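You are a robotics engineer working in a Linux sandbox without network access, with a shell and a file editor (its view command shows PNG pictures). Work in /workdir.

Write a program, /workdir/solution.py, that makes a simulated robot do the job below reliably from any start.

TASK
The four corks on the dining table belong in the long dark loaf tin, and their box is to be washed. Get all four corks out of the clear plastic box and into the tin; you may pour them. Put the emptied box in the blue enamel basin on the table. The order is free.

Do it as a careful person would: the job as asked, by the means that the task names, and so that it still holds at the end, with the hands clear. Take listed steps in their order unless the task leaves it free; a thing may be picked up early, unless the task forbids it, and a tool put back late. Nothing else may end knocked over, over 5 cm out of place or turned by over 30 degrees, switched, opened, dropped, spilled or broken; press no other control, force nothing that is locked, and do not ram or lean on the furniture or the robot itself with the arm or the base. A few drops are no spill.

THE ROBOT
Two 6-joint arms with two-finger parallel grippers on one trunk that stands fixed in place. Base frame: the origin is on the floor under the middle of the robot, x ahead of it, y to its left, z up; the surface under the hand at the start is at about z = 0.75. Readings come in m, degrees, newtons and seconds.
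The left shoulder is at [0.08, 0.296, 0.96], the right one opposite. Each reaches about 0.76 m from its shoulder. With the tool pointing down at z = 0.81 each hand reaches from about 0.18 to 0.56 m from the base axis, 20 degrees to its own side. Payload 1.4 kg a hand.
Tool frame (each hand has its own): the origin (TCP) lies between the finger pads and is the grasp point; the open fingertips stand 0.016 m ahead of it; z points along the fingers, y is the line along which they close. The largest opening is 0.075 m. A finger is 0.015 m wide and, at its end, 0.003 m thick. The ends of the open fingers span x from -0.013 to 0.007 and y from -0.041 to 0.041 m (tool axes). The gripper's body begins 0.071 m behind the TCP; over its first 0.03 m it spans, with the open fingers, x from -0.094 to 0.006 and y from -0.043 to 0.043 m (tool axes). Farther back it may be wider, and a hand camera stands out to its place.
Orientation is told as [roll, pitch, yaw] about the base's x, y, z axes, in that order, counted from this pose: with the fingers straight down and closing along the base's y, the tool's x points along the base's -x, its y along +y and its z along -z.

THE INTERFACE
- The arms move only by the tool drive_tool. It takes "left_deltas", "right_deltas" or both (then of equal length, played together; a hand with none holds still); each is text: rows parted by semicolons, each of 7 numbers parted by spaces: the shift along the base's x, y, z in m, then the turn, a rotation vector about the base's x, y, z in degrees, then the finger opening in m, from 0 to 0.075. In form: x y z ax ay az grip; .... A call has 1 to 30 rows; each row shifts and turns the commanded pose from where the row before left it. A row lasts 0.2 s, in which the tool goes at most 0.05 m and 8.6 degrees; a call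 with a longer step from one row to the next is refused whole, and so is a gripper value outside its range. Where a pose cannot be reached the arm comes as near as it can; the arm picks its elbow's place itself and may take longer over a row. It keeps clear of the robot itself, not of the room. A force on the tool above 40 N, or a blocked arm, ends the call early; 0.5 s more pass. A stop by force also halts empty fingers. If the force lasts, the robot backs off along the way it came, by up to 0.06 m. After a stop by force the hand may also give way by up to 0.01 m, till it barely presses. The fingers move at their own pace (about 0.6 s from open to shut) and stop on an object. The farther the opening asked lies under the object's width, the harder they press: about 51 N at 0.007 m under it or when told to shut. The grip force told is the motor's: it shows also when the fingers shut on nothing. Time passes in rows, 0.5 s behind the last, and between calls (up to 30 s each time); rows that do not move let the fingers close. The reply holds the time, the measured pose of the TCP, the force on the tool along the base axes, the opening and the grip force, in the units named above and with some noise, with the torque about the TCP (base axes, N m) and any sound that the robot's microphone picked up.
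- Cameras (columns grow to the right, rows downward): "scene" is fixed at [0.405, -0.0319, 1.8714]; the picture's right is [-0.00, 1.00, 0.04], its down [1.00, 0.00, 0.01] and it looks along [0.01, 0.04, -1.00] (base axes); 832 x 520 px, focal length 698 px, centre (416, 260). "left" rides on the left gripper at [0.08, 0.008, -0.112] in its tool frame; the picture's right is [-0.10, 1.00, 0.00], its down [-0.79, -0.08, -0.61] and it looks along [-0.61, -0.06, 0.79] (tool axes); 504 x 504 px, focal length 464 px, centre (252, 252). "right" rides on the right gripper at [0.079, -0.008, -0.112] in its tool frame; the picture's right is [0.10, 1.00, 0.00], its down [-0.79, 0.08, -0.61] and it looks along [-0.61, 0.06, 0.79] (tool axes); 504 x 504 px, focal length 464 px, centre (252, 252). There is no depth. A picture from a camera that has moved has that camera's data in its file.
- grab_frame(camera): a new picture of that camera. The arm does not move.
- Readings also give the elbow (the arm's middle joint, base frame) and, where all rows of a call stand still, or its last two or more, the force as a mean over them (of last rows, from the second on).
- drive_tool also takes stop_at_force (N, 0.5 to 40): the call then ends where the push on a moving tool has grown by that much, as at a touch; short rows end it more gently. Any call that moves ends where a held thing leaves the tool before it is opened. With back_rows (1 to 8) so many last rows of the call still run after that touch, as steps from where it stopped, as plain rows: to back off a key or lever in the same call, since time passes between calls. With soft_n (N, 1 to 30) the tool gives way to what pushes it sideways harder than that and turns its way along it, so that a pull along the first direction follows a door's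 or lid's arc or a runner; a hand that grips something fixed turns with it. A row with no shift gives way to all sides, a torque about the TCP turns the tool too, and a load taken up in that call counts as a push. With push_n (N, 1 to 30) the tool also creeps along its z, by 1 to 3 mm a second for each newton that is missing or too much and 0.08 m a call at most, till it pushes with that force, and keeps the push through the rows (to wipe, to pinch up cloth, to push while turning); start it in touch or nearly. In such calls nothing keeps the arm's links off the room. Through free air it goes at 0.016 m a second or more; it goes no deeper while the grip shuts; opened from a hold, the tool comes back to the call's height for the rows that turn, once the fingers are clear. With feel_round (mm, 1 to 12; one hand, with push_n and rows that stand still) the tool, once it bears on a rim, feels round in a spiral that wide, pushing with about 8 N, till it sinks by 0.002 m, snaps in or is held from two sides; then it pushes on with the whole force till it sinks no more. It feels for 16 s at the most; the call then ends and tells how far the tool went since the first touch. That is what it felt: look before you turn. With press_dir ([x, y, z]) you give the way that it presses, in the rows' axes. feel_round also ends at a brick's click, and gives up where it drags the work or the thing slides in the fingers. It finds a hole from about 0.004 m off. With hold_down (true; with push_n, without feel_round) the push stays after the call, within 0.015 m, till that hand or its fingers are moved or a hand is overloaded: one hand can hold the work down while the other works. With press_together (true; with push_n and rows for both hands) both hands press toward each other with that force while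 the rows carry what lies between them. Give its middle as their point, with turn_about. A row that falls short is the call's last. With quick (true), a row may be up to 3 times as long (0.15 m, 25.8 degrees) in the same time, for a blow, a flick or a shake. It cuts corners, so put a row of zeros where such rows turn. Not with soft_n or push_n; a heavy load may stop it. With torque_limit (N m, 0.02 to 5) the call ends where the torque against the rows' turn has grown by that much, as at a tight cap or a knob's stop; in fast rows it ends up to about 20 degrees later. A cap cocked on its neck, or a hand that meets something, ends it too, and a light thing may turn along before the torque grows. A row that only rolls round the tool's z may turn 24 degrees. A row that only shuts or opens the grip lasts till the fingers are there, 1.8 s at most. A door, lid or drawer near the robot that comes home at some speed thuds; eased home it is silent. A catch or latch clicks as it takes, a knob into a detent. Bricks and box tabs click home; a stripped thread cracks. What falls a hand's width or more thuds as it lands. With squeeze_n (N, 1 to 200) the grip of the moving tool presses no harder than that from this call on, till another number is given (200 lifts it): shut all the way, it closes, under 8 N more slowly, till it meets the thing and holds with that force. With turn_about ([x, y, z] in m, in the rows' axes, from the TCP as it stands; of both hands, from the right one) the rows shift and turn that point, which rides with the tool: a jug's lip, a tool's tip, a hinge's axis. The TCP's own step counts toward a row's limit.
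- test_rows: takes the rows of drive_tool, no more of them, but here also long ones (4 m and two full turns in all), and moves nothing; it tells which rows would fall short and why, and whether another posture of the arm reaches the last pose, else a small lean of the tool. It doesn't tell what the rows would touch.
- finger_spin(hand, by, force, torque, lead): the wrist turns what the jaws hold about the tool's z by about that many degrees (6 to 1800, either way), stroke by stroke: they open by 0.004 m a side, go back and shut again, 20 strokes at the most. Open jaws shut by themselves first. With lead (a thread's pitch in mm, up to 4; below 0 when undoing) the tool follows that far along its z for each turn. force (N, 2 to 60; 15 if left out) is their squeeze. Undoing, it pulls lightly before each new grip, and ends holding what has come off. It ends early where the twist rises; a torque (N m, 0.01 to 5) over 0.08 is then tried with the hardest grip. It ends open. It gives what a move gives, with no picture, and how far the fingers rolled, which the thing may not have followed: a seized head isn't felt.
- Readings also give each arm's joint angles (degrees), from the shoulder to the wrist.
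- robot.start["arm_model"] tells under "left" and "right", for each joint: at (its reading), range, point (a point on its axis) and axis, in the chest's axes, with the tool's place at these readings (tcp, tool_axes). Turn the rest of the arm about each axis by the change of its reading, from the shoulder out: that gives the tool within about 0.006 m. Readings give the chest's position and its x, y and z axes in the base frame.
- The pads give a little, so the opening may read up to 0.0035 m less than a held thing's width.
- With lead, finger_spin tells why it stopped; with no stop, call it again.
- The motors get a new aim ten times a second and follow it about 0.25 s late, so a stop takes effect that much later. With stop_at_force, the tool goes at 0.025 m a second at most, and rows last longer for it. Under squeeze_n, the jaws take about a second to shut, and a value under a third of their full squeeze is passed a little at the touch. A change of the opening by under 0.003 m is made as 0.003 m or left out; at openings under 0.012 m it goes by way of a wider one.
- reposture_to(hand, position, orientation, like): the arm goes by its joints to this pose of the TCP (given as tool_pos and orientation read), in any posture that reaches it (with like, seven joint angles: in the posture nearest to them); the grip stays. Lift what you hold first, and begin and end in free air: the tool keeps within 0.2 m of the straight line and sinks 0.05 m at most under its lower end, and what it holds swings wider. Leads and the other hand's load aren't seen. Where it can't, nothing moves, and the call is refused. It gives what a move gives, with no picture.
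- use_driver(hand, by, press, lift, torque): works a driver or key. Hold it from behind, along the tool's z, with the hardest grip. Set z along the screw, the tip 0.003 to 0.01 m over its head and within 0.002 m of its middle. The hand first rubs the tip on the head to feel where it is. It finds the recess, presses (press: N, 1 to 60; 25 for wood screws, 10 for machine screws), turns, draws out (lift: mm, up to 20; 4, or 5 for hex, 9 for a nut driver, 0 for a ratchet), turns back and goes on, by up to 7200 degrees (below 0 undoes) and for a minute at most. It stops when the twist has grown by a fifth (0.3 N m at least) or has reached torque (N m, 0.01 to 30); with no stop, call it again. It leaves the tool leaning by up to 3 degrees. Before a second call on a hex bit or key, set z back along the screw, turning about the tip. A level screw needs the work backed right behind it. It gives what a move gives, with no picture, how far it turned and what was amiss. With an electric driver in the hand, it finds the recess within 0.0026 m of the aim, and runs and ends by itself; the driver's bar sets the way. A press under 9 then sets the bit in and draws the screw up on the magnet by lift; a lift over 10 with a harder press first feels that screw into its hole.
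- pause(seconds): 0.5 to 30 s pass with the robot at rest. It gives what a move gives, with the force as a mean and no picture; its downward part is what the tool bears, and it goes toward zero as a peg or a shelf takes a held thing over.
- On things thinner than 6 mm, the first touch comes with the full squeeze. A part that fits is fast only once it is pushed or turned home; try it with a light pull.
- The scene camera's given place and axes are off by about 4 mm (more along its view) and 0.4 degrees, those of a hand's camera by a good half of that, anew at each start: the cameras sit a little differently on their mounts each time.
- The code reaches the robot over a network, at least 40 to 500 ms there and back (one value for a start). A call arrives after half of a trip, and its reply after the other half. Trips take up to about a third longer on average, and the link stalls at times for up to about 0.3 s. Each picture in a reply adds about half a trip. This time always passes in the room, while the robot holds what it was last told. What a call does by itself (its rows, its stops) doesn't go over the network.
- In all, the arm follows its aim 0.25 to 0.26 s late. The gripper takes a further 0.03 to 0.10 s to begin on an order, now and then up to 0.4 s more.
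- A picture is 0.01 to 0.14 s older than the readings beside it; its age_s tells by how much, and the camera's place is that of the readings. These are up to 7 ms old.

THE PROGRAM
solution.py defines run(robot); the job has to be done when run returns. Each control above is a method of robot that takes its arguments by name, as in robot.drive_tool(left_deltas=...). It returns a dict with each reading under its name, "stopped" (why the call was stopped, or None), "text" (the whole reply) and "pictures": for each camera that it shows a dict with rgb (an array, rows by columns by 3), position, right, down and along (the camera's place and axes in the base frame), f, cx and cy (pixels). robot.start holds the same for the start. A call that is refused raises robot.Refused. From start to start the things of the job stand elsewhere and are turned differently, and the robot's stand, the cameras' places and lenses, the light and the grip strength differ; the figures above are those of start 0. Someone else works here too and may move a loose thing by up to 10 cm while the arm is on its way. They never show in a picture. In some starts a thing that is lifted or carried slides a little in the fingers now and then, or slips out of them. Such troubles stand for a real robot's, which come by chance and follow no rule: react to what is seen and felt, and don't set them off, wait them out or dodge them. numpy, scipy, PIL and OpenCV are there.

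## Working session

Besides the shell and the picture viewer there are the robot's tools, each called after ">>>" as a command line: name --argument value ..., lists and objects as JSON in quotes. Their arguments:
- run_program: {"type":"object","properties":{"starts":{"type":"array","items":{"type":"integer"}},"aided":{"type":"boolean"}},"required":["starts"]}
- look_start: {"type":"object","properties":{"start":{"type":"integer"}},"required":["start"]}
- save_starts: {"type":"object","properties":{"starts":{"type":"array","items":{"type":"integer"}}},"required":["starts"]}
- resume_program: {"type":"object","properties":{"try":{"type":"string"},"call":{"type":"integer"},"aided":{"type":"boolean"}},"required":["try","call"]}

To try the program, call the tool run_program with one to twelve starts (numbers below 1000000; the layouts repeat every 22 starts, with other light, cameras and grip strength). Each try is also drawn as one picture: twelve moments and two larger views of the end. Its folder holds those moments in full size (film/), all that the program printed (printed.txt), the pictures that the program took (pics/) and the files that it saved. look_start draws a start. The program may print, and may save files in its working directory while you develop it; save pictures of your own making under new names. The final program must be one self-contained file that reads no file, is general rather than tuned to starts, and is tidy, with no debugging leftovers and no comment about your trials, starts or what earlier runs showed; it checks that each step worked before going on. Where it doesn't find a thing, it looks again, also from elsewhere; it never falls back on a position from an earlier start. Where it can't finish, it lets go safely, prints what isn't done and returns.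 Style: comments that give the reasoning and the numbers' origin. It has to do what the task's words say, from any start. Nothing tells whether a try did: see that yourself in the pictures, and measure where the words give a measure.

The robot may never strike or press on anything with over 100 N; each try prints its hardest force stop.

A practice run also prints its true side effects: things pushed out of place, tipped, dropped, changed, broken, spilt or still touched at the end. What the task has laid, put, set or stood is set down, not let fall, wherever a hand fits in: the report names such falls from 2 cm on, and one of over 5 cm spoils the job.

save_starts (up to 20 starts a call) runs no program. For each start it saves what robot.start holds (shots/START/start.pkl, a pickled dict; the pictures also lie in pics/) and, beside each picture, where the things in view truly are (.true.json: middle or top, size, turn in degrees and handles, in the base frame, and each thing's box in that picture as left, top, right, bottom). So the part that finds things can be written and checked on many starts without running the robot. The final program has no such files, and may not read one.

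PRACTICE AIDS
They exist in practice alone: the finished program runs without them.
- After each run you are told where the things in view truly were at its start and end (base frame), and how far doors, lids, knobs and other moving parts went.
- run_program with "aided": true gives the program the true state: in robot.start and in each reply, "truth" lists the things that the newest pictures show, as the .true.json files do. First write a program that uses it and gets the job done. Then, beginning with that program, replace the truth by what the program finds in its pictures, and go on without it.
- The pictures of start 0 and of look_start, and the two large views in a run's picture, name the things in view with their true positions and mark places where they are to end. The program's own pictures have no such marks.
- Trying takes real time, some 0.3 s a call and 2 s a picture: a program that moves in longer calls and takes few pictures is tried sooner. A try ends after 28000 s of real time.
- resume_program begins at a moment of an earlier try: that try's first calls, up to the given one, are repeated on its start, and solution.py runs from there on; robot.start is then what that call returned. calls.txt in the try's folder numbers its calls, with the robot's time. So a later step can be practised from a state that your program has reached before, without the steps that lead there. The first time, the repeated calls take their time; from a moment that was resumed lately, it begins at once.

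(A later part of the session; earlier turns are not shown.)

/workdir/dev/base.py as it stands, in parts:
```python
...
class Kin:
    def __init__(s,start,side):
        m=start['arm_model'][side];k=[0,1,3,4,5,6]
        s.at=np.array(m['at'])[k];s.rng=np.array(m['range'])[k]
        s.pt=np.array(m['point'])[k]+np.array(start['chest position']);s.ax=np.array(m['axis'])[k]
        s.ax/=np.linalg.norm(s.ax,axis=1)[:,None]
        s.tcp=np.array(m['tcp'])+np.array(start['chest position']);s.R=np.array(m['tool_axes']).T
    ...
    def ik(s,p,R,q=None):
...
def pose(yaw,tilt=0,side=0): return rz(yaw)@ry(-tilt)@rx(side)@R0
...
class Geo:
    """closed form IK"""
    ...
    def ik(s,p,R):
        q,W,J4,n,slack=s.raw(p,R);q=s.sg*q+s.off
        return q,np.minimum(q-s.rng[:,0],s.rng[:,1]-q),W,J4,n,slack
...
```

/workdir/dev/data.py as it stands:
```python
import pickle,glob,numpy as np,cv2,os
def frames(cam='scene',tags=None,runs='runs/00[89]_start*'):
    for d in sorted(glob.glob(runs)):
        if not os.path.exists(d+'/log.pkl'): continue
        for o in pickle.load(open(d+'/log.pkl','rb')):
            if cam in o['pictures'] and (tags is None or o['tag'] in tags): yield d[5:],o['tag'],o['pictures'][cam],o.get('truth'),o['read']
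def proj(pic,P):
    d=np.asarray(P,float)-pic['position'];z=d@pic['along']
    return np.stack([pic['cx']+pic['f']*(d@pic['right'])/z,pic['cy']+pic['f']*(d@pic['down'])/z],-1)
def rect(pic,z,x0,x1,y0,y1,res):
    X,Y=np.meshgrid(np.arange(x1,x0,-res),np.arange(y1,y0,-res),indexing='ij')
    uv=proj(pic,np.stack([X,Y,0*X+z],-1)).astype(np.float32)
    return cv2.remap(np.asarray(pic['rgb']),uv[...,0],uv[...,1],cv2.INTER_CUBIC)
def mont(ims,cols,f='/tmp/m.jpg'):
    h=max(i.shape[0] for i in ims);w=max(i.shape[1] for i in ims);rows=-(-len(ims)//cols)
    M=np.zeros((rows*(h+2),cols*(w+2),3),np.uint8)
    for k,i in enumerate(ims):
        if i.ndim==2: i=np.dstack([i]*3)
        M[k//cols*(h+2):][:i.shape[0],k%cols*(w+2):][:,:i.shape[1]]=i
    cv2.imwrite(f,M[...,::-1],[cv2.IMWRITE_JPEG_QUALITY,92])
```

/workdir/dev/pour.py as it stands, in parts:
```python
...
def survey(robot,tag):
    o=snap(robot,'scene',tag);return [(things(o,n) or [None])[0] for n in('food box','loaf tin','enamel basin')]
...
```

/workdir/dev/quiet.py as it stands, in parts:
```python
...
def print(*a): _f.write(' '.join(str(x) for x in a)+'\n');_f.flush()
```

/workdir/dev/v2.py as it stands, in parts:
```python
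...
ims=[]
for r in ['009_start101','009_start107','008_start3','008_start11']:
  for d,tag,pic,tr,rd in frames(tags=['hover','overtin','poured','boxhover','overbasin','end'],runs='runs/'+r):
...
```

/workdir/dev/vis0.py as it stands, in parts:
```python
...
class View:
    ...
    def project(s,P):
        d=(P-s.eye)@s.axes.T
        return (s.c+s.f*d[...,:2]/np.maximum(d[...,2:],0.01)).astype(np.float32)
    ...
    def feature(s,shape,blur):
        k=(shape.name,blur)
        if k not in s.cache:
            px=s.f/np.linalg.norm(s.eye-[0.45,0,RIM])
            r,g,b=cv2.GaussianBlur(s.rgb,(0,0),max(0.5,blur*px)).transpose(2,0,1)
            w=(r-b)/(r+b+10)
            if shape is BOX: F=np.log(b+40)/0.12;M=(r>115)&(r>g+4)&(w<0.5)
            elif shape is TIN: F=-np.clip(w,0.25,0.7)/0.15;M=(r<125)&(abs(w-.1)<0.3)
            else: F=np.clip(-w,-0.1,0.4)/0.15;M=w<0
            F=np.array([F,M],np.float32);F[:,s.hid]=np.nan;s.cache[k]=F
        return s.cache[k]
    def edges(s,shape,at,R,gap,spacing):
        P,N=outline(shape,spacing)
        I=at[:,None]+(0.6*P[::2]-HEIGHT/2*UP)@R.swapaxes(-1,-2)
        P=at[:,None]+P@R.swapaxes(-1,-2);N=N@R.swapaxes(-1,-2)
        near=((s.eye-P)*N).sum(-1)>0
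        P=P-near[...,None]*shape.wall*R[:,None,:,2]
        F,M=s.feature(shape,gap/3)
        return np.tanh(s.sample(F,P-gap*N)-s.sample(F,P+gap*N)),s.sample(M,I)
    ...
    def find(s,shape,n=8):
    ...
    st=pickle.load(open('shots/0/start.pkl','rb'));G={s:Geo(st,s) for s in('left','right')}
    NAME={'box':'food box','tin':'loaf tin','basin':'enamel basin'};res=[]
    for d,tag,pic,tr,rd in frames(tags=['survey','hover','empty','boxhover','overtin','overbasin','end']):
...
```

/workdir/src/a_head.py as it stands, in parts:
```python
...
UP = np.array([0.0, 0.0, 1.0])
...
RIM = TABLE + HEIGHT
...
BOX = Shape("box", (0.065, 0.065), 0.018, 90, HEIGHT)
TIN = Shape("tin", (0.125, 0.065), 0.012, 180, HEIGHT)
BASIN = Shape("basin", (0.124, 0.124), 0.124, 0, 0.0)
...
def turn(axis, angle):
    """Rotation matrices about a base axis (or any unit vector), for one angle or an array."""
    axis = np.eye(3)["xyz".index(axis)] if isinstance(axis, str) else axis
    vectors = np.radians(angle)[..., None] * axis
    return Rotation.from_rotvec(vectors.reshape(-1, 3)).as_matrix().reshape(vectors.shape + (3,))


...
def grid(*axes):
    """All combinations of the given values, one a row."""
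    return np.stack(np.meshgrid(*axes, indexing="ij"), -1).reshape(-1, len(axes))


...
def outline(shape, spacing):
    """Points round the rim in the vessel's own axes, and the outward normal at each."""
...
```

```bash
cd /workdir; cat > dev/v4.py <<'EOF'
import sys;sys.path.insert(0,'dev')
from vis0 import *
from data import *
ims=[]
for r in ['008_start2','008_start5','008_start12','009_start101','009_start104','008_start3']:
  for d,tag,pic,tr,rd in frames(tags=['survey'],runs='runs/'+r):
    v=View(pic)
    b=v.find(BASIN,2)[0][2][:2]-[t for t in tr if t['name']=='enamel basin'][0]['centre'][:2]
    t=[t for t in tr if t['name']=='loaf tin'][0];P,N=outline(TIN,0.012);R=turn('z',t['yaw']);c=np.array([*(t['centre'][:2]+b),RIM]);P=P@R.T+c;N=N@R.T
    u=v.project(c).astype(int)-90;im=cv2.resize(pic['rgb'][max(u[1],0):u[1]+180,u[0]:u[0]+180],None,fx=3,fy=3,interpolation=cv2.INTER_CUBIC);u[1]=max(u[1],0)
    for Q,col in((P,(0,255,0)),(P-0.07*UP,(0,200,255))):
        for q in (v.project(Q)-u+0.5)*3: cv2.circle(im,tuple(q.astype(int)),1,col,-1)
    ims.append(im)
mont(ims,3)
EOF
python3 dev/v4.py
```

```text
(no output)
```

View /tmp/m.jpg

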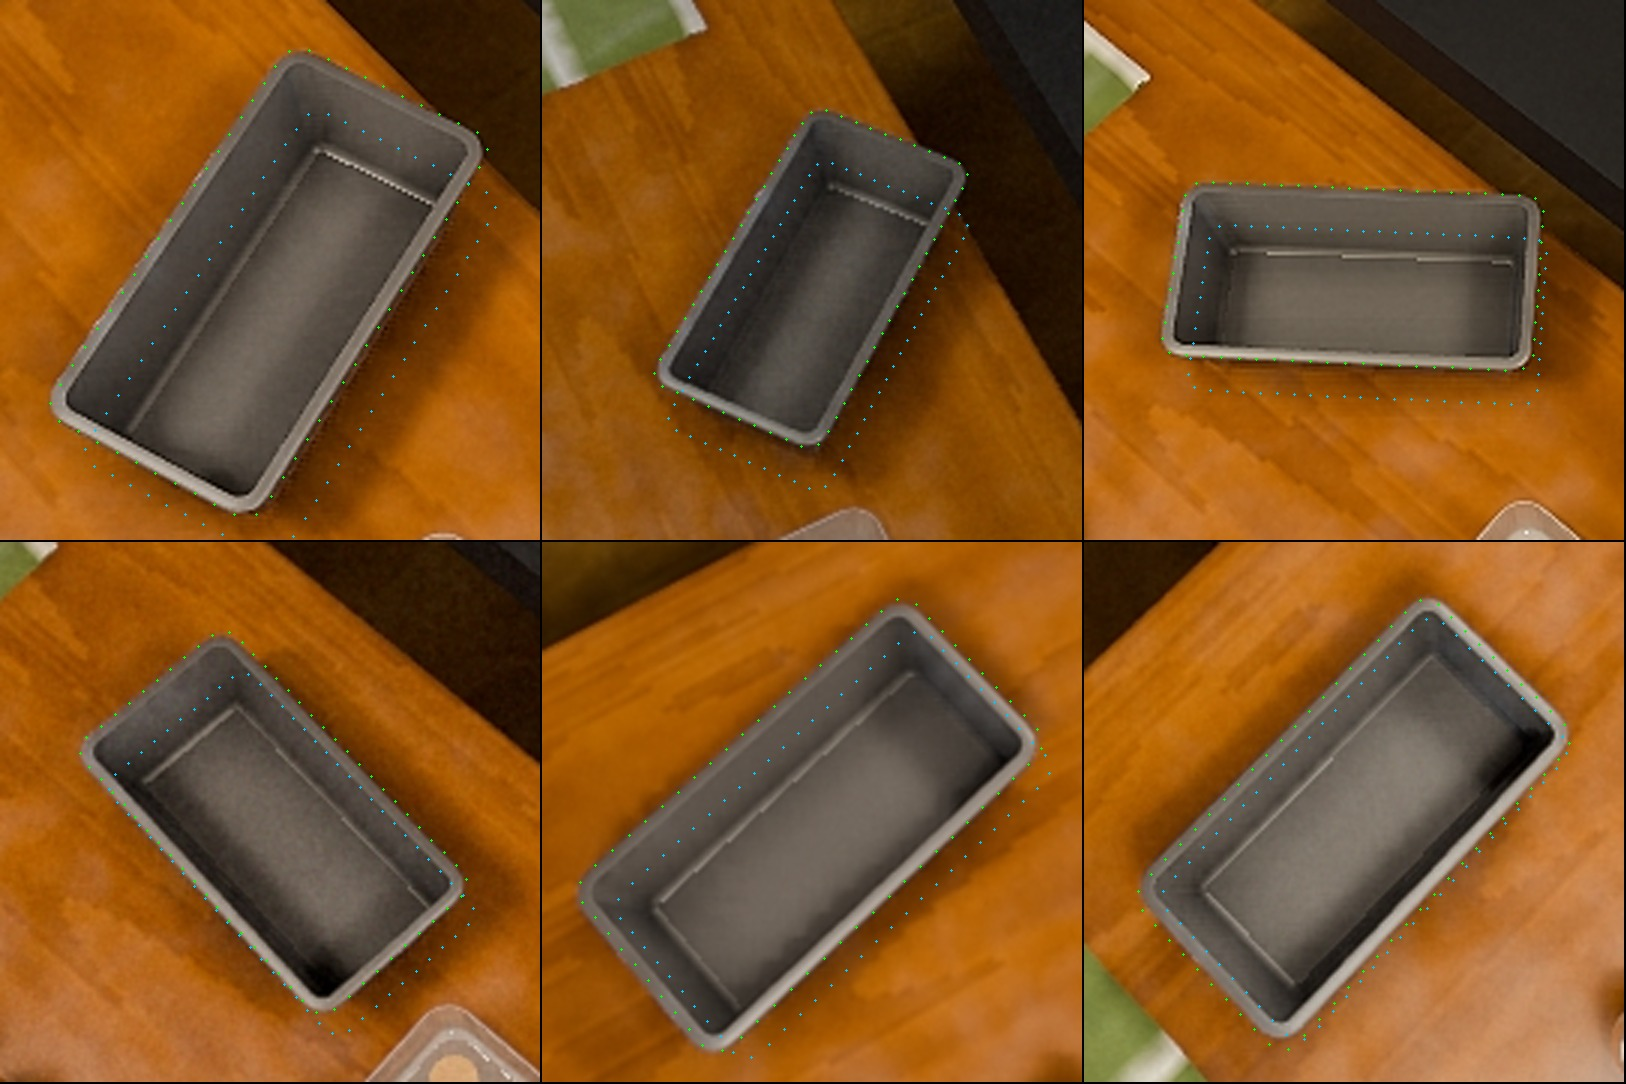

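```bash
cd /workdir; sed -i 's/TIN = Shape("tin", (0.125, 0.065), 0.012, 180, HEIGHT)/TIN = Shape("tin", (0.125, 0.065), 0.016, 180, 0.0)/' src/a_head.py; time python3 dev/vis0.py
```

```text
('basin', 'end') 24 bad 0 score min 0.64 med 0.99 seen min 0.68 | err sd 5.6 5.7 max 13.9 yaw max 0.0 | alt max 0.18 t 0.12
('basin', 'overbasin') 24 bad 0 score min 0.44 med 0.81 seen min 0.28 | err sd 5.5 5.9 max 13.3 yaw max 0.0 | alt max 0.18 t 0.12
('basin', 'survey') 24 bad 0 score min 0.89 med 0.99 seen min 0.68 | err sd 5.7 5.7 max 13.9 yaw max 0.0 | alt max 0.18 t 0.12
('box', 'boxhover') 26 bad 3 score min 0.53 med 0.83 seen min 0.30 | err sd 4.6 6.6 max 22.0 yaw max 24.8 | alt max 0.61 t 0.26
('box', 'empty') 24 bad 0 score min 0.82 med 1.00 seen min 1.00 | err sd 5.7 6.1 max 16.4 yaw max 1.8 | alt max 0.61 t 0.26
('box', 'hover') 24 bad 0 score min 0.82 med 0.89 seen min 0.55 | err sd 5.6 5.6 max 15.3 yaw max 4.0 | alt max 0.61 t 0.26
('box', 'survey') 24 bad 0 score min 0.82 med 1.00 seen min 1.00 | err sd 5.5 6.1 max 15.6 yaw max 1.8 | alt max 0.59 t 0.26
('tin', 'empty') 24 bad 0 score min 0.61 med 0.98 seen min 1.00 | err sd 5.0 6.0 max 12.5 yaw max 0.8 | alt max 0.58 t 0.66
('tin', 'overtin') 24 bad 0 score min 0.35 med 0.77 seen min 0.75 | err sd 5.1 6.2 max 13.5 yaw max 1.0 | alt max 0.58 t 0.67
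('tin', 'survey') 24 bad 0 score min 0.62 med 0.98 seen min 1.00 | err sd 5.0 6.1 max 12.5 yaw max 0.8 | alt max 0.54 t 0.68
('box', 'boxhover', '008_start10') ['0.45', '0.46', '-246.00', '68.00', '0.40', '0.45', '0.28']
('box', 'boxhover', '008_start2') ['0.45', '0.63', '248.00', '-540.00', '2.60', '0.45', '0.28']
('box', 'boxhover', '008_start5') ['0.42', '1.00', '-244.00', '294.00', '1.60', '0.42', '0.24']
real	1m23.473s
user	1m21.637s
sys	0m4.446s
```

```bash
cd /workdir; python3 - <<'EOF'
import pickle
res=pickle.load(open('/tmp/res.pkl','rb'))
for r in res:
    if (r[0]=='tin' and (r[3]<(0.9 if r[1]=='survey' else 0.6) or r[8]>0.45) and r[1]!='empty') or (r[0]=='box' and r[1]=='empty' and (r[8]>0.45 or r[3]<0.95)) or (r[0]=='basin' and r[3]<0.7): print(r[:3],['%.2f'%x for x in r[3:9]])
EOF
cat > dev/v5.py <<'EOF'
import sys;sys.path.insert(0,'dev')
from vis0 import *
from data import *
for r in sys.argv[1:]:
  for d,tag,pic,tr,rd in frames(tags=['survey'],runs='runs/'+r):
    v=View(pic)
    for sh in (TIN,BOX):
      for sc,seen,h in v.find(sh)[:3]:
        e,m=v.edges(sh,np.array([[*h[:2],RIM]]),turn('z',h[2:]),0.0025,0.006);print(d,sh.name,h.round(3),'%.2f e %.2f m %.2f'%(sc,np.nanmean(e),np.nanmean(m)))
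EOF
```

```text
('tin', 'survey', '008_start0') ['0.76', '1.00', '3.00', '0.00', '0.40', '0.43']
('tin', 'overtin', '008_start0') ['0.59', '0.94', '3.00', '-1.00', '-0.20', '0.31']
('box', 'empty', '008_start0') ['1.00', '1.00', '2.00', '0.00', '-0.20', '0.47']
('basin', 'overbasin', '008_start0') ['0.66', '0.42', '-1.00', '-2.00', '0.00', '0.08']
('tin', 'survey', '008_start1') ['0.86', '1.00', '6.00', '11.00', '-0.20', '0.48']
('box', 'empty', '008_start1') ['1.00', '1.00', '6.00', '13.00', '1.00', '0.55']
('tin', 'survey', '008_start10') ['0.99', '1.00', '-5.00', '9.00', '0.20', '0.54']
('tin', 'overtin', '008_start10') ['0.79', '1.00', '-5.00', '9.00', '0.20', '0.54']
('tin', 'survey', '008_start11') ['0.99', '1.00', '0.00', '5.00', '-0.60', '0.53']
('box', 'empty', '008_start11') ['1.00', '1.00', '-2.00', '5.00', '0.00', '0.56']
('tin', 'survey', '008_start12') ['0.99', '1.00', '-2.00', '-1.00', '0.20', '0.54']
('box', 'empty', '008_start12') ['1.00', '1.00', '-5.00', '-2.00', '1.40', '0.48']
('basin', 'overbasin', '008_start12') ['0.45', '0.34', '0.00', '4.00', '0.00', '0.09']
('tin', 'survey', '008_start2') ['0.97', '1.00', '12.00', '-1.00', '-0.20', '0.50']
('box', 'empty', '008_start2') ['1.00', '1.00', '11.00', '-5.00', '0.40', '0.51']
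('tin', 'survey', '008_start3') ['0.98', '1.00', '0.00', '-6.00', '-0.40', '0.48']
('tin', 'overtin', '008_start3') ['0.75', '0.96', '0.00', '-6.00', '-1.00', '0.46']
('box', 'empty', '008_start3') ['0.82', '1.00', '0.00', '-5.00', '-1.60', '0.46']
('tin', 'survey', '008_start4') ['0.96', '1.00', '6.00', '9.00', '-0.20', '0.51']
('tin', 'overtin', '008_start4') ['0.73', '1.00', '6.00', '10.00', '-0.20', '0.53']
('basin', 'overbasin', '008_start4') ['0.63', '0.40', '2.00', '6.00', '0.00', '0.12']
('tin', 'survey', '008_start5') ['0.94', '1.00', '-8.00', '-9.00', '0.20', '0.49']
('box', 'empty', '008_start5') ['1.00', '1.00', '-10.00', '-13.00', '1.20', '0.49']
('tin', 'survey', '008_start6') ['0.98', '1.00', '-1.00', '0.00', '-0.40', '0.54']
('box', 'empty', '008_start6') ['1.00', '1.00', '-3.00', '-2.00', '0.60', '0.49']
('tin', 'survey', '008_start7') ['0.90', '1.00', '-5.00', '-6.00', '0.60', '0.50']
('box', 'empty', '008_start7') ['1.00', '1.00', '-5.00', '-5.00', '-0.80', '0.47']
('basin', 'end', '008_start7') ['0.64', '1.00', '-7.00', '-8.00', '0.00', '0.03']
('tin', 'survey', '008_start9') ['0.98', '1.00', '-1.00', '5.00', '-0.80', '0.53']
('tin', 'overtin', '008_start9') ['0.76', '1.00', '-1.00', '4.00', '-0.20', '0.53']
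('box', 'empty', '008_start9') ['1.00', '1.00', '-2.00', '3.00', '0.00', '0.61']
('tin', 'survey', '009_start101') ['0.99', '1.00', '4.00', '-6.00', '0.20', '0.50']
('tin', 'overtin', '009_start101') ['0.79', '0.96', '4.00', '-6.00', '-0.40', '0.47']
('box', 'empty', '009_start101') ['1.00', '1.00', '3.00', '-7.00', '0.80', '0.49']
('basin', 'overbasin', '009_start101') ['0.44', '0.38', '2.00', '-4.00', '0.00', '0.09']
('tin', 'survey', '009_start102') ['0.94', '1.00', '-4.00', '-3.00', '-0.60', '0.48']
('tin', 'overtin', '009_start102') ['0.79', '0.80', '-3.00', '-4.00', '-0.60', '0.47']
('box', 'empty', '009_start102') ['1.00', '1.00', '-4.00', '-3.00', '-0.20', '0.53']
('tin', 'survey', '009_start103') ['0.99', '1.00', '3.00', '10.00', '0.40', '0.51']
('box', 'empty', '009_start103') ['1.00', '1.00', '2.00', '7.00', '0.40', '0.50']
('tin', 'survey', '009_start104') ['0.98', '1.00', '-3.00', '0.00', '-0.20', '0.51']
('box', 'empty', '009_start104') ['0.97', '1.00', '-6.00', '3.00', '0.40', '0.54']
('tin', 'survey', '009_start105') ['0.99', '1.00', '0.00', '-10.00', '0.00', '0.52']
('box', 'empty', '009_start105') ['1.00', '1.00', '-2.00', '-10.00', '0.60', '0.49']
('tin', 'survey', '009_start106') ['0.62', '1.00', '8.00', '-8.00', '0.20', '0.44']
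('tin', 'overtin', '009_start106') ['0.35', '0.88', '10.00', '-9.00', '0.20', '0.32']
('box', 'empty', '009_start106') ['0.99', '1.00', '13.00', '-8.00', '-0.60', '0.46']
('basin', 'overbasin', '009_start106') ['0.60', '0.28', '10.00', '-7.00', '0.00', '0.05']
('tin', 'survey', '009_start107') ['0.99', '1.00', '-7.00', '-1.00', '0.80', '0.54']
('box', 'empty', '009_start107') ['1.00', '1.00', '-12.00', '-1.00', '1.40', '0.47']
('tin', 'survey', '009_start108') ['0.99', '1.00', '0.00', '2.00', '-0.40', '0.52']
('tin', 'overtin', '009_start108') ['0.81', '0.92', '0.00', '2.00', '-1.00', '0.49']
('box', 'empty', '009_start108') ['1.00', '1.00', '0.00', '-1.00', '1.00', '0.47']
('tin', 'survey', '009_start109') ['0.90', '1.00', '-6.00', '-4.00', '-0.20', '0.51']
('tin', 'overtin', '009_start109') ['0.73', '0.84', '-4.00', '-5.00', '-0.20', '0.58']
('box', 'empty', '009_start109') ['1.00', '1.00', '-3.00', '-1.00', '0.00', '0.47']
('tin', 'survey', '009_start118') ['0.96', '1.00', '0.00', '3.00', '0.60', '0.49']
('box', 'empty', '009_start118') ['1.00', '1.00', '0.00', '5.00', '-0.40', '0.54']
('tin', 'survey', '009_start1200') ['0.99', '1.00', '8.00', '8.00', '0.20', '0.54']
('box', 'empty', '009_start1200') ['1.00', '1.00', '5.00', '6.00', '0.40', '0.49']
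('tin', 'survey', '009_start1301') ['0.97', '1.00', '-1.00', '-1.00', '-0.40', '0.53']
('box', 'empty', '009_start1301') ['1.00', '1.00', '-3.00', '-1.00', '0.00', '0.48']
```

```bash
cd /workdir; python3 dev/v5.py 009_start106 008_start0 008_start1 | grep tin; cat > dev/v6.py <<'EOF'
import sys;sys.path.insert(0,'dev')
from vis0 import *
from data import *
ims=[]
for r in ['009_start106','008_start0','008_start1','008_start7']:
  for d,tag,pic,tr,rd in frames(tags=['survey'],runs='runs/'+r):
    t=[t for t in tr if t['name']=='loaf tin'][0]['centre']
    im=rect(pic,0.82,t[0]-.17,t[0]+.17,t[1]-.17,t[1]+.17,0.001);r,g,b=im.astype(float).transpose(2,0,1)
    ims+=[im,np.clip((r-b)/(r+b+10)*255,0,255).astype(np.uint8)]
mont(ims[::2]+ims[1::2],4)
EOF
python3 dev/v6.py
```

```text
009_start106 tin [ 0.445 -0.11   1.2  ] 0.62 e 0.62 m 0.79
009_start106 tin [ 0.394 -0.111  0.6  ] 0.44 e 0.44 m 0.71
009_start106 tin [ 0.456 -0.11   0.6  ] 0.41 e 0.41 m 0.94
008_start0 tin [ 0.479 -0.185 49.4  ] 0.76 e 0.76 m 0.93
008_start0 tin [ 0.474 -0.19  49.4  ] 0.50 e 0.50 m 0.93
008_start0 tin [ 0.488 -0.174 49.4  ] 0.47 e 0.47 m 0.99
008_start1 tin [ 0.45  -0.301  8.8  ] 0.86 e 0.86 m 1.00
008_start1 tin [ 0.419 -0.306  8.8  ] 0.56 e 0.56 m 0.99
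008_start1 tin [ 0.467 -0.298  8.8  ] 0.55 e 0.55 m 1.00
```

View /tmp/m.jpg

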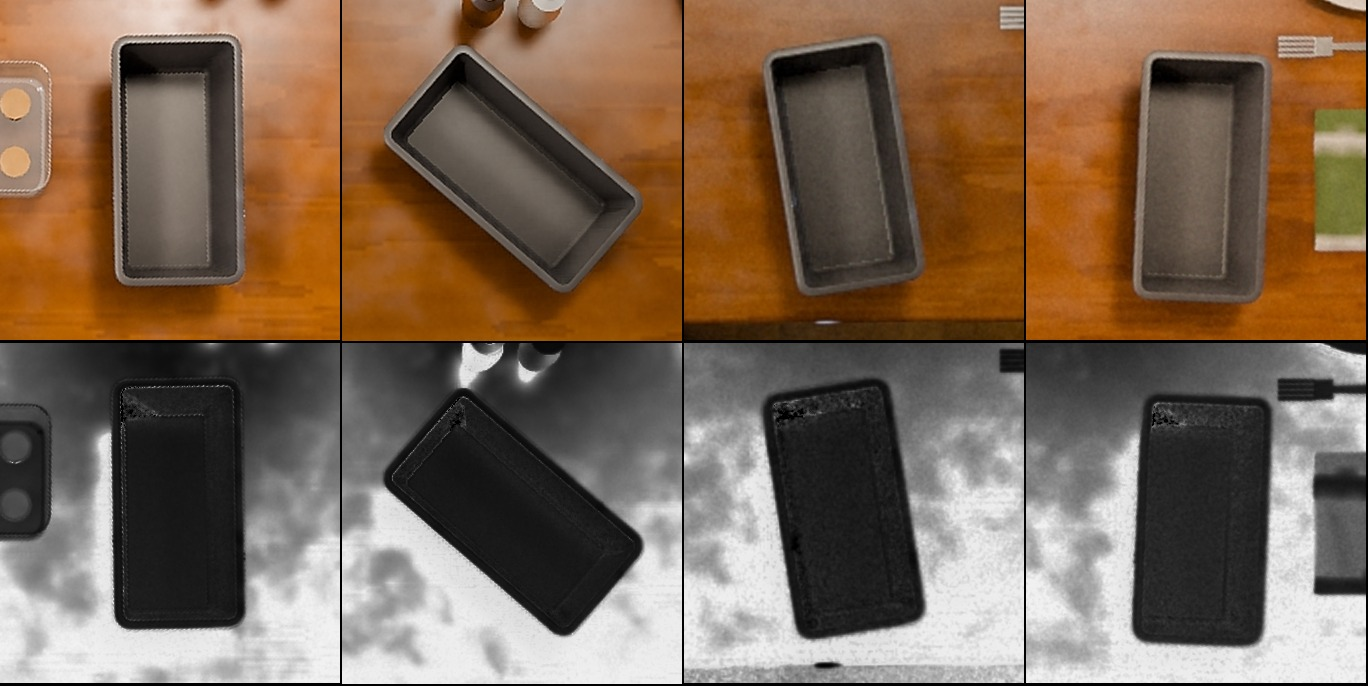

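```bash
cd /workdir; sed -i 's|F=-np.clip(w,0.25,0.7)/0.15|F=-np.log(np.maximum(w,0.05)+0.15)/0.25|' dev/vis0.py; cat > dev/scan.py <<'EOF'
import sys,pickle;sys.path.insert(0,'dev')
from vis0 import *
from base import pose
HAND=np.array([[x,y,z] for x in(-.094,.012) for y in(-.06,.06) for z in(-.06,-.1)]+[[.095,y,z] for y in(-.025,.025) for z in (-.11,-.14)])
cs=set()
for i in range(40):
    st=pickle.load(open('shots/%d/start.pkl'%i,'rb'));cs.add(tuple(np.round(st['chest position'],3))+(round(st['chest axes'][0][1],2),round(st['chest axes'][0][2],2)))
print(cs)
G=Geo(st,'right')
def plan(t,dl,side,c,thmax,lipz=0.84):
    th=np.linspace(0,thmax,17);ps=np.arange(-180,180,3.)
    d=np.array([np.cos(np.radians(dl)),side*np.sin(np.radians(dl)),0]);k=np.array([.047,side*.047,0]);lip=k+.018*d
    Rt=turn(np.cross(UP,d),th);Rz=turn('z',ps);Rb=Rz[None]@Rt[:,None]
    L=np.zeros((len(th),len(ps),3))+[*c,0]-0.02*(Rz@d)
    L[...,2]=lipz+(0.07*np.maximum(np.cos(np.radians(th)),0))[:,None]
    p=L+Rb@(np.array([0,-side*0.064,-0.012])-lip);R=Rb@pose(0,t)
    q,m,W,J4,n,slack=G.ik(p,R)
    low=np.min([W[...,2]-0.04,J4[...,2]-0.04,(W-0.07*n)[...,2]-0.03,(p[...,None,:]+HAND@R.swapaxes(-1,-2))[...,2].min(-1)],0)
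    back=np.minimum(W[...,0],J4[...,0]);mm=m.min(-1)
    sc=np.minimum(np.minimum(mm,25),np.minimum((low-0.82)*500,(back-0.17)*500))
    g=grid(np.arange(len(ps)),np.arange(-30,31));I=np.round(g[:,:1]+g[:,1:]*np.linspace(0,1,len(th))).astype(int)%len(ps)
    cost=np.exp(-np.maximum(sc,-30)/4)[np.arange(len(th)),I].sum(1)*1000+(g[:,1]*3.)**2*0.02
    i=I[cost.argmin()];a=np.arange(len(th))
    return mm[a,i].min(),low[a,i].min(),np.abs(np.diff(q[a,i],axis=0)).max(),ps[i[0]],ps[i[-1]]
for thmax in(128,135):
 for t in(35,45,52,60):
  for dl in(25,35,45):
    s='thmax %d t %d dl %d'%(thmax,t,dl)
    for side in(1,-1):
        A=np.array([plan(t,dl,side,c,thmax) for c in grid([.3,.4,.5,.56],[-.4,-.25,-.1])])
        s+=' | margin min %3.0f med %3.0f low min %.3f med %.3f dq %3.0f'%(A[:,0].min(),np.median(A[:,0]),A[:,1].min(),np.median(A[:,1]),A[:,2].max())
    print(s)
EOF
python3 dev/scan.py
```

```text
{(np.float64(-0.0), np.float64(0.0), np.float64(0.96), 0.0, 0.0)}
thmax 128 t 35 dl 25 | margin min -50 med -20 low min 0.765 med 0.773 dq 255 | margin min -46 med -23 low min 0.767 med 0.772 dq 251
thmax 128 t 35 dl 35 | margin min -75 med -35 low min 0.767 med 0.788 dq 294 | margin min -95 med -35 low min 0.770 med 0.784 dq 295
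thmax 128 t 35 dl 45 | margin min -49 med -27 low min 0.772 med 0.785 dq 217 | margin min -49 med -28 low min 0.784 med 0.785 dq  36
thmax 128 t 45 dl 25 | margin min   1 med   3 low min 0.821 med 0.828 dq  52 | margin min   3 med   3 low min 0.825 med 0.828 dq  43
thmax 128 t 45 dl 35 | margin min  -4 med  -0 low min 0.816 med 0.832 dq  56 | margin min  -1 med  -0 low min 0.819 med 0.832 dq  53
thmax 128 t 45 dl 45 | margin min -54 med -28 low min 0.792 med 0.806 dq 219 | margin min -54 med -28 low min 0.793 med 0.806 dq 201
thmax 128 t 52 dl 25 | margin min   5 med   9 low min 0.836 med 0.836 dq  36 | margin min   5 med   8 low min 0.836 med 0.836 dq  32
thmax 128 t 52 dl 35 | margin min   4 med   8 low min 0.840 med 0.840 dq  26 | margin min   8 med   8 low min 0.840 med 0.840 dq  29
thmax 128 t 52 dl 45 | margin min  -1 med   3 low min 0.833 med 0.838 dq  34 | margin min   3 med   4 low min 0.833 med 0.835 dq  38
thmax 128 t 60 dl 25 | margin min   7 med  14 low min 0.847 med 0.847 dq  20 | margin min   3 med  15 low min 0.847 med 0.847 dq  25
thmax 128 t 60 dl 35 | margin min  11 med  16 low min 0.850 med 0.850 dq  17 | margin min   8 med  16 low min 0.850 med 0.850 dq  18
thmax 128 t 60 dl 45 | margin min   2 med  12 low min 0.850 med 0.850 dq  18 | margin min   9 med  12 low min 0.850 med 0.850 dq  18
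thmax 135 t 35 dl 25 | margin min -44 med -27 low min 0.735 med 0.747 dq 250 | margin min -51 med -27 low min 0.737 med 0.748 dq 278
thmax 135 t 35 dl 35 | margin min -62 med -27 low min 0.740 med 0.742 dq 263 | margin min -61 med -29 low min 0.740 med 0.741 dq 250
thmax 135 t 35 dl 45 | margin min -72 med -42 low min 0.742 med 0.759 dq 198 | margin min -72 med -42 low min 0.743 med 0.759 dq 201
thmax 135 t 45 dl 25 | margin min -55 med -25 low min 0.762 med 0.795 dq 279 | margin min -51 med -24 low min 0.763 med 0.798 dq 272
thmax 135 t 45 dl 35 | margin min -84 med -25 low min 0.765 med 0.771 dq 256 | margin min -78 med -26 low min 0.765 med 0.771 dq 261
thmax 135 t 45 dl 45 | margin min -53 med -28 low min 0.767 med 0.779 dq 304 | margin min -56 med -29 low min 0.768 med 0.779 dq 305
thmax 135 t 52 dl 25 | margin min  -3 med   2 low min 0.821 med 0.821 dq  54 | margin min   2 med   3 low min 0.819 med 0.821 dq  52
thmax 135 t 52 dl 35 | margin min  -7 med  -1 low min 0.807 med 0.824 dq  59 | margin min  -1 med  -1 low min 0.812 med 0.824 dq  59
thmax 135 t 52 dl 45 | margin min -61 med -56 low min 0.782 med 0.803 dq 288 | margin min -67 med -61 low min 0.782 med 0.805 dq 288
thmax 135 t 60 dl 25 | margin min   5 med   9 low min 0.831 med 0.831 dq  30 | margin min   3 med   8 low min 0.831 med 0.831 dq  29
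thmax 135 t 60 dl 35 | margin min   4 med   9 low min 0.833 med 0.833 dq  21 | margin min   7 med   8 low min 0.833 med 0.833 dq  21
thmax 135 t 60 dl 45 | margin min  -6 med   5 low min 0.829 med 0.834 dq  31 | margin min   4 med   5 low min 0.831 med 0.834 dq  34
```

```bash
cd /workdir; cat > src/a_head.py <<'EOF'
"""Pour the four corks from the clear box into the loaf tin, then stand the box in the basin.

The box leaves no room for a finger between a cork and its wall, so one hand pinches a wall
and pours over a corner. Tin and basin are each in reach of one arm only, so the box is stood
on the table in between and taken up by the other hand. Every step begins with a fresh survey
of the table, which is also the check on the step before.

Lengths are in metres and angles in degrees, in the base frame unless said otherwise.
"""
from collections import namedtuple

import cv2
import numpy as np
from scipy.spatial.transform import Rotation

UP = np.array([0.0, 0.0, 1.0])
FLAT = np.array([1.0, 1.0, 0.0])
TABLE = 0.75
HEIGHT = 0.07                   # box, tin and basin are all this high
RIM = TABLE + HEIGHT
BASIN_SEAT = 0.024              # the box's corners meet the bowl this far above the table
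CORKS = 4
CORK_RADIUS, CORK_HEIGHT = 0.016, 0.028

# A vessel seen from above is a rounded rectangle: half its sides, its corner radius, the turn
# after which it looks the same, and how much of its wall shows (tin and basin overhang theirs).
Shape = namedtuple("Shape", "name half corner symmetry wall")
BOX = Shape("box", (0.065, 0.065), 0.018, 90, HEIGHT)
TIN = Shape("tin", (0.125, 0.065), 0.016, 180, 0.0)
BASIN = Shape("basin", (0.124, 0.124), 0.124, 1, 0.0)
# Where a vessel stands: the middle of its rim, its turn, and how well the picture fits that.
Place = namedtuple("Place", "shape at yaw fit")
# A position and a set of axes (as columns), or equally shaped stacks of them.
Pose = namedtuple("Pose", "at axes")


class Setback(Exception):
    """A step did not work; it may be tried again after a new survey."""


class Stuck(Exception):
    """The job cannot go on."""


# ---------------------------------------------------------------------------- geometry

def norm(vectors):
    return np.linalg.norm(vectors, axis=-1)


def dot(a, b):
    return (a * b).sum(-1)


def wrap(angle, period=360):
    return (angle + period / 2) % period - period / 2


def grid(*values):
    """All combinations of the given values, one a row."""
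    return np.stack(np.meshgrid(*values, indexing="ij"), -1).reshape(-1, len(values))


def rotation(vectors):
    """Rotation matrices for rotation vectors."""
    matrices = Rotation.from_rotvec(vectors.reshape(-1, 3), degrees=True).as_matrix()
    return matrices.reshape(vectors.shape + (3,))


def rotation_between(start, end):
    """The rotation vectors that turn the axes start into the axes end."""
    change = end @ start.swapaxes(-1, -2)
    vectors = Rotation.from_matrix(change.reshape(-1, 3, 3)).as_rotvec(degrees=True)
    return vectors.reshape(change.shape[:-1])


def turn(angle, axis=UP):
    return rotation(np.multiply.outer(angle, axis))


def carried(pose, points):
    """Points given in a pose's own axes, in the base frame."""
    return pose.at[..., None, :] + points @ pose.axes.swapaxes(-1, -2)


def shifted(pose, shift):
    return Pose(pose.at + shift, pose.axes)


def part(poses, index):
    return Pose(poses.at[index], poses.axes[index])


def outside_by(place, points):
    """How far points lie outside a vessel's outline, seen from above (below 0: inside)."""
    over = np.abs((points - place.at) @ turn(place.yaw))[..., :2] - place.shape.half
    over += place.shape.corner
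    return norm(np.maximum(over, 0)) + np.minimum(over.max(-1), 0) - place.shape.corner


def outline(shape, spacing):
    """Evenly spaced points round the rim in the vessel's own axes, and their outward normals."""
    normals = turn(np.arange(0.5, 361))[..., 0]
    centres = np.sign(normals) * ([*shape.half, 0] - shape.corner * FLAT)
    points = centres + shape.corner * normals
    along = np.r_[0, norm(np.diff(points, axis=0)).cumsum()]
    wanted = np.linspace(0, along[-1], round(along[-1] / spacing), endpoint=False)
    return [np.stack([np.interp(wanted, along, column) for column in rows.T], -1)
            for rows in (points, normals)]


def box_hull(pose, margin):
    """The corners of a block round the box, whose rim has the given pose."""
    half = BOX.half[0] + margin
    return carried(pose, grid([-half, half], [-half, half], [-HEIGHT - margin, margin]))


EOF
cat > src/b_vision.py <<'EOF'
# ---------------------------------------------------------------------------- seeing

# The part of the table that the arms can work on.
X_RANGE, Y_RANGE = (0.16, 0.76), (-0.62, 0.62)
# A vessel in plain view fits by 0.8 to 1, an outline that shares only two sides with it by 0.6.
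GOOD_FIT = 0.65
WOOD_RED = 165                  # pictures are scaled until the table's red has this level


class View:
    """One picture, without the parts of it that the given convex bodies hide."""

    def __init__(self, picture, bodies):
        self.eye = np.array(picture["position"])
        self.axes = np.array([picture["right"], picture["down"], picture["along"]])
        self.focal, self.centre = picture["f"], np.array([picture["cx"], picture["cy"]])
        self.rgb = np.array(picture["rgb"], np.float32)
        red, green, blue = self.rgb.transpose(2, 0, 1)
        wood = (red > 2 * blue) & (red > 1.3 * green) & (red > 60)
        if wood.any():
            self.rgb *= WOOD_RED / np.median(red[wood])
        self.hidden = self.cover(bodies)
        self.cue_cache = {}

    def project(self, points):
        local = (points - self.eye) @ self.axes.T
        pixels = self.centre + self.focal * local[..., :2] / np.maximum(local[..., 2:], 0.01)
        return pixels.astype(np.float32)

    def cover(self, bodies):
        """The pixels in which convex bodies, each given by its corners, appear."""
        mask = np.zeros(self.rgb.shape[:2], np.uint8)
        for corners in bodies:
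            cv2.fillConvexPoly(mask, cv2.convexHull(self.project(corners).astype(np.int32)), 1)
        return mask > 0

    def colours(self, blur):
        """The picture smoothed over this length on the table; NaN where it is hidden."""
        pixels = blur * self.focal * abs(self.axes[2, 2]) / (self.eye[2] - RIM)
        smooth = cv2.GaussianBlur(self.rgb, (0, 0), max(0.5, pixels))
        smooth[self.hidden] = np.nan
        return smooth

    def sample(self, image, points):
        """An image's values where a table of points appears; NaN outside the picture."""
        return cv2.remap(image, self.project(points), None, cv2.INTER_LINEAR,
                         borderValue=(np.nan,) * 4)

    def cues(self, shape, blur):
        """Two images: one that steps up by 1 or more into the vessel, and its likely inside."""
        if (shape, blur) not in self.cue_cache:
            red, green, blue = self.colours(blur).transpose(2, 0, 1)
            # Warmth is 0.8 for the wood, 0.3 where it glares, 0.1 for grey and -0.6 for enamel.
            warmth = (red - blue) / (red + blue + 10)
            if shape is BOX:        # clear plastic adds a white veil, which shows most in blue
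                step = np.log(blue + 40) / 0.12
                inside = (red > 115) & (red > green + 4) & (warmth < 0.5)
            elif shape is TIN:
                step = -np.log(np.maximum(warmth, 0.05) + 0.15) / 0.25
                inside = (red < 125) & (np.abs(warmth - 0.1) < 0.3)
            else:
                step = np.clip(-warmth, -0.1, 0.4) / 0.15
                inside = warmth < 0
            self.cue_cache[shape, blur] = step, np.where(np.isnan(red), red, inside)
        return self.cue_cache[shape, blur]

    def fit(self, shape, poses, gap, plain=True):
        """For each pose of the rim, how well the picture shows the vessel there (up to 1), and
        the share of its outline in view. The picture is read this gap inside and outside the
        outline. Only a vessel that stands plain on the table has its inside colour checked."""
        step, inside = self.cues(shape, gap / 3)
        rim, normals = outline(shape, 2.5 * gap)
        points = carried(poses, rim)
        normals = normals @ poses.axes.swapaxes(-1, -2)
        # A wall that faces the camera shows down to its foot, which then is the outline.
        facing = dot(self.eye - points, normals) > 0
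        points = points - facing[..., None] * shape.wall * poses.axes[..., None, :, 2]
        # tanh keeps one harsh edge from outvoting the rest of the outline.
        edges = np.tanh(self.sample(step, points - gap * normals)
                        - self.sample(step, points + gap * normals))
        seen = np.isfinite(edges).mean(-1)
        # What is hidden counts a quarter against a pose, so a mere scrap of outline cannot win.
        fit = np.nan_to_num(edges).mean(-1) / (0.75 * seen + 0.25)
        if plain:
            votes = self.sample(inside, carried(poses, 0.6 * rim[::2] - HEIGHT / 2 * UP))
            share = (np.nansum(votes, -1) + 0.5) / (np.isfinite(votes).sum(-1) + 1)
            fit *= np.minimum(1, share / 0.6)       # corks and glints may take the rest
        return fit, seen

    def refine(self, shape, pose, reach, plain=True):
        """Slide and turn a pose by up to about reach to fit best: shift, turn, fit, share seen."""
        best = np.zeros(3)
        for size, gap in ((reach / 3, 0.005), (0.002, 0.003), (0.001, 0.0025)):
            steps = np.arange(-3, 4) * size
            # 1 mm at the rim of these vessels is about half a degree.
            trials = best + grid(steps, steps, 500 * steps if shape.symmetry > 1 else [0])
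            poses = Pose(pose.at + trials * FLAT, turn(trials[:, 2]) @ pose.axes)
            fit, seen = self.fit(shape, poses, gap, plain)
            index = fit.argmax()
            best = trials[index]
        return best * FLAT, best[2], fit[index], seen[index]

    def find(self, shape):
        """The best place on the table for a vessel: a coarse search, then its best few refined."""
        spots = grid(np.arange(*X_RANGE, 0.01), np.arange(*Y_RANGE, 0.01), [RIM])
        yaws = np.arange(0.0, shape.symmetry, 10)
        fits = np.array([self.fit(shape, Pose(spots, turn(yaw)), 0.009)[0] for yaw in yaws])
        places = []
        for _ in range(6):
            row, column = np.unravel_index(fits.argmax(), fits.shape)
            at, yaw = spots[column], yaws[row]
            fits[:, norm(spots - at) < 0.025] = -1
            shift, twist, fit, _ = self.refine(shape, Pose(at, turn(yaw)), 0.012)
            places.append(Place(shape, at + shift, yaw + twist, fit))
        return max(places, key=lambda place: place.fit)

EOF
cat > src/d_arm.py <<'EOF'

# ---------------------------------------------------------------------------- arms

TOOL_DOWN = np.diag([-1.0, 1.0, -1.0])      # the tool's axes at orientation [0, 0, 0]
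WIDE = 0.075
# Corners of the hand in tool axes, from the gripper's data and its pictures. A finger is a
# wedge (y: its thickness); the camera stands out on the side that is low when the hand leans.
FINGER = np.array([[0.007, 0.003, 0.016], [-0.004, 0.003, 0.016], [0.009, 0.012, -0.029],
                   [-0.053, 0.016, -0.039], [0.012, 0.024, -0.056], [-0.094, 0.024, -0.056]])
PALM = grid([-0.094, 0.012], [-0.06, 0.06], [-0.06, -0.1])
CAMERA = grid([0.063, 0.097], [-0.03, 0.03], [-0.1, -0.14])
BALL = np.r_[grid([-1, 1], [-1, 1], [-1, 1]) / np.sqrt(3), np.eye(3), -np.eye(3)]
TRUNK = 0.14                    # the wrist stays ahead of this x, clear of the robot's own body
ENOUGH = 3                      # the least room (see Arm.room) that a planned pose must have

Posture = namedtuple("Posture", "joints shoulder elbow cuff wrist motor")


def leaning(yaw, lean):
    """Tool axes with the fingers leaning forward from straight down, towards the heading yaw."""
    return turn(yaw) @ turn(lean, [0, -1, 0]) @ TOOL_DOWN


def fingers(opening):
    return [(FINGER + [0, opening / 2, 0]) * [1, sign, 1] for sign in (1, -1)]


def strain(room):
    """The cost of a pose: about 0 with room to spare, 1 with none, and huge with too little."""
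    return np.exp(-np.maximum(room, -20) / 5) + 100 * (room < ENOUGH)


class Arm:
    """One arm: which poses it can take, and driving it through them."""

    def __init__(self, robot, side):
        self.robot, self.side = robot, side
        self.read(robot.start)
        self.aim, self.grip = self.pose, WIDE
        self.outward = 1 if side == "left" else -1
        # Beside the trunk, where the arm hides nothing of the table from the scene camera.
        self.rest = Pose(np.array([0.22, 0.49 * self.outward, 1.02]),
                         leaning(45 * self.outward, 10))

        # The model lists a third joint that this arm lacks. The other six are a turn about the
        # vertical, three pitch joints in one upright plane, a sideways swing and a roll.
        model, chest = robot.start["arm_model"][side], np.array(robot.start["chest position"])
        joints, self.limits, points, axes = (np.delete(model[key], 2, 0)
                                             for key in ("at", "range", "point", "axis"))
        points, tool = points + chest, Pose(model["tcp"] + chest, np.transpose(model["tool_axes"]))
        wrist = points[4] + axes[4] * dot(points[5] - points[4], axes[4])
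        self.pivot = points[0] * FLAT + points[1] * UP
        self.lengths = norm(np.diff([self.pivot, *points[1:4], wrist], axis=0))
        self.wrist_offset = (wrist - tool.at) @ tool.axes
        plain = self.posture(tool).joints
        out, left, _ = turn(plain[0]).T
        self.signs = np.sign(dot(axes, np.array([UP, left, left, left, out, -tool.axes[:, 2]])))
        self.zeros = joints - self.signs * plain

    # ---- kinematics

    def posture(self, pose):
        """Inverse kinematics with the elbow up, in plain geometric angles."""
        offset, upper, fore, link = self.lengths
        wrist = pose.at + pose.axes @ self.wrist_offset
        out = (wrist - self.pivot) * FLAT
        out /= norm(out)[..., None]
        left, ahead = np.cross(UP, out), pose.axes[..., 2]

        def dipping(angle):
            return np.cos(angle)[..., None] * out - np.sin(angle)[..., None] * UP

        pitch = np.pi / 2 - np.arctan2(dot(ahead, out), -ahead[..., 2])
        swing_axis = np.cross(left, dipping(pitch))
        shoulder, cuff = self.pivot + offset * out, wrist - link * dipping(pitch)
        span = cuff - shoulder
        bend = np.arccos(np.clip((dot(span, span) - upper ** 2 - fore ** 2) / (2 * upper * fore),
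                                 -1, 1))
        dip = (np.arctan2(-span[..., 2], dot(span, out))
               - np.arctan2(fore * np.sin(bend), upper + fore * np.cos(bend)))
        joints = [np.arctan2(out[..., 1], out[..., 0]), dip, bend, pitch - dip - bend,
                  np.arcsin(np.clip(dot(ahead, left), -1, 1)),
                  np.arctan2(dot(pose.axes[..., 1], swing_axis),
                             dot(pose.axes[..., 0], swing_axis))]
        return Posture(np.degrees(np.stack(joints, -1)), shoulder,
                       shoulder + upper * dipping(dip), cuff, wrist, wrist + 0.07 * swing_axis)

    def room(self, pose, vessels=(), floor=TABLE, opening=0.0):
        """Degrees left to the nearest joint stop. Each 2 mm between the hand and the floor level,
        the trunk or one of the vessels counts as a degree too, and the least of all is given."""
        posture = self.posture(pose)
        joints = self.signs * posture.joints + self.zeros
        margin = np.minimum(joints - self.limits[:, 0], self.limits[:, 1] - joints)
        margin[..., 2] -= 15        # the last degrees before a straight elbow give no reach
        housings = np.stack([posture.cuff, posture.wrist, posture.motor], -2) - 0.04 * UP
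        hand = carried(pose, np.concatenate([*fingers(opening), PALM, CAMERA]))
        points = np.concatenate([hand, housings], -2)
        gap = np.minimum(points[..., 2].min(-1) - floor, housings[..., 0].min(-1) - TRUNK)
        for place in vessels:
            gap = np.minimum(gap, np.hypot(np.maximum(outside_by(place, points), 0),
                                           np.maximum(points[..., 2] - RIM, 0)).min(-1))
        return np.minimum(margin.min(-1), gap / 0.002)

    def route(self, start, end):
        """Poses from start to end along an arc about the shoulder. A straight line would often
        leave the arm's reach; on the arc a level box also stays level."""
        def polar(pose):
            wrist = pose.at + pose.axes @ self.wrist_offset - self.pivot
            heading = np.degrees(np.arctan2(wrist[..., 1], wrist[..., 0]))
            return heading, (turn(-heading) @ wrist[..., None])[..., 0], turn(-heading) @ pose.axes

        (heading0, wrist0, axes0), (heading1, wrist1, axes1) = polar(start), polar(end)
        shares = np.linspace(0, 1, 11)[1:]
        swing = turn(heading0 + np.multiply.outer(shares, heading1 - heading0))
        wrist = wrist0 + np.multiply.outer(shares, wrist1 - wrist0)
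        axes = swing @ rotation(np.multiply.outer(shares, rotation_between(axes0, axes1))) @ axes0
        return Pose(self.pivot + (swing @ wrist[..., None])[..., 0] - axes @ self.wrist_offset, axes)

    def bodies(self, pose, opening, own_camera=False):
        """Convex bodies that hold the arm, padded by the centimetre that the readings are off."""
        if own_camera:          # the hand's camera sees only the fingers, and moves with them
            return [carried(pose, (finger[:, None] + 0.004 * BALL).reshape(-1, 3))
                    for finger in fingers(opening)]
        bodies = [carried(pose, (corners[:, None] + 0.014 * BALL).reshape(-1, 3))
                  for corners in (*fingers(opening), PALM, CAMERA)]
        _, shoulder, elbow, cuff, wrist, motor = self.posture(pose)
        palm = carried(pose, PALM).mean(0)
        links = (shoulder, elbow), (elbow, cuff), (cuff, wrist), (wrist, motor), (wrist, palm)
        return bodies + [np.r_[a + 0.055 * BALL, b + 0.055 * BALL] for a, b in links]

    # ---- motion

    def read(self, reply):
        angles = Rotation.from_euler("xyz", reply[self.side + "_orientation"], degrees=True)
        self.pose = Pose(np.array(reply[self.side + "_tool_pos"]), angles.as_matrix() @ TOOL_DOWN)
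        self.opening = reply[self.side + "_grip_width"]

    def drive(self, poses=None, grip=None, pace=1.0, rest=1, **options):
        """Drive through the poses (pace 1: 0.15 m or 40 degrees a second), then rest some rows."""
        poses = self.aim if poses is None else poses
        self.grip = self.grip if grip is None else grip
        rows, last = [], self.aim
        for pose in map(Pose, poses.at.reshape(-1, 3), poses.axes.reshape(-1, 3, 3)):
            shift, twist = pose.at - last.at, rotation_between(last.axes, pose.axes)
            count = max(1, int(np.ceil(max(norm(shift) / 0.03, norm(twist) / 8) / pace)))
            rows += [[*shift / count, *twist / count, self.grip]] * count
            last = pose
        rows += [[0] * 6 + [self.grip]] * rest
        for first in range(0, len(rows), 30):       # a call takes 30 rows at most
            text = "; ".join(" ".join(f"{value:.5f}" for value in row)
                             for row in rows[first:first + 30])
            reply = self.robot.drive_tool(**{self.side + "_deltas": text}, **options)
            self.read(reply)
            if reply["stopped"] or "out of reach" in reply["text"]:
                self.aim = self.pose        # the robot's own aim falls back to where it stands
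                raise Setback(f"the {self.side} arm stopped: {reply['stopped'] or 'out of reach'}")
        self.aim = last

    def travel(self, pose, grip=None):
        self.drive(self.route(self.aim, pose), grip)

    def rise(self, height):
        """Go straight up until the tool is at least this high."""
        if self.aim.at[2] < height:
            self.drive(shifted(self.aim, (height - self.aim.at[2]) * UP), pace=0.7)

    def settle(self, at):
        """Bring the reading to a point and return what is still missing. The soft joints stop up
        to a centimetre short of their aim, so the aim is moved by what the reading lacks. Two
        such moves press with some 15 N at most on whatever is in the way."""
        self.drive(shifted(self.aim, at - self.pose.at), pace=0.5)
        if norm(at - self.pose.at) > 0.003:
            self.drive(shifted(self.aim, np.clip(at - self.pose.at, -0.008, 0.008)), pace=0.25)
        return at - self.pose.at

EOF
cat > dev/t6.py <<'EOF'
import pickle,sys,time
sys.path.insert(0,'dev')
exec(''.join(open('src/%s.py'%n).read() for n in('a_head','b_vision','d_arm')))
import base
class Rb: start=pickle.load(open('shots/3/start.pkl','rb'))
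for side in('left','right'):
    a=Arm(Rb,side);G=base.Geo(Rb.start,side);print(a.lengths,a.signs,a.zeros.round(2),a.room(a.rest),a.room(a.pose),a.room(a.route(a.pose,a.rest)).round())
    P=Pose(np.random.rand(200,3)*[.3,.4,.2]+[.25,-.2,.8],turn(np.random.randn(200)*40)@turn(np.random.randn(200)*30,[1,0,0])@leaning(0,40))
    q=a.signs*a.posture(P).joints+a.zeros;print(abs(q-G.ik(*P)[0]).max(),abs(a.posture(P).motor-(G.ik(*P)[2]-0.07*G.ik(*P)[4])).max(),a.posture(a.pose).elbow,Rb.start[side+'_elbow'])
    r=a.route(a.rest,P);print(r.at.shape,abs(r.at[-1]-P.at).max(),abs(r.axes[-1]-P.axes).max())
EOF
python3 dev/t6.py
```

```text
[0.0199905  0.26403594 0.25226068 0.07394647] [-1.  1.  1.  1.  1.  1.] [ -0.    90.01  13.74 -13.75  90.     0.  ] 12.392705648257007 4.868857879752326 [ 6.  7.  7.  8.  9. 10. 10. 11. 12. 12.]
0.002654532091803219 2.5565587943518486e-06 [0.11236737 0.27404612 1.22120737] [0.1119, 0.2739, 1.2209]
(10, 200, 3) 2.7755575615628914e-16 7.771561172376096e-16
[0.01998224 0.2639654  0.25218648 0.0740317 ] [ 1.  1.  1.  1. -1. -1.] [-0.000e+00  8.998e+01  1.380e+01 -1.378e+01  9.000e+01 -1.000e-02] 12.401574308566111 3.5497066179079724 [ 5.  6.  7.  8.  9. 10. 10. 11. 12. 12.]
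0.0011281835343588398 4.72884243207794e-07 [ 0.13222002 -0.25852085  1.21628729] [0.1321, -0.258, 1.2159]
(10, 200, 3) 2.220446049250313e-16 6.661338147750939e-16
```

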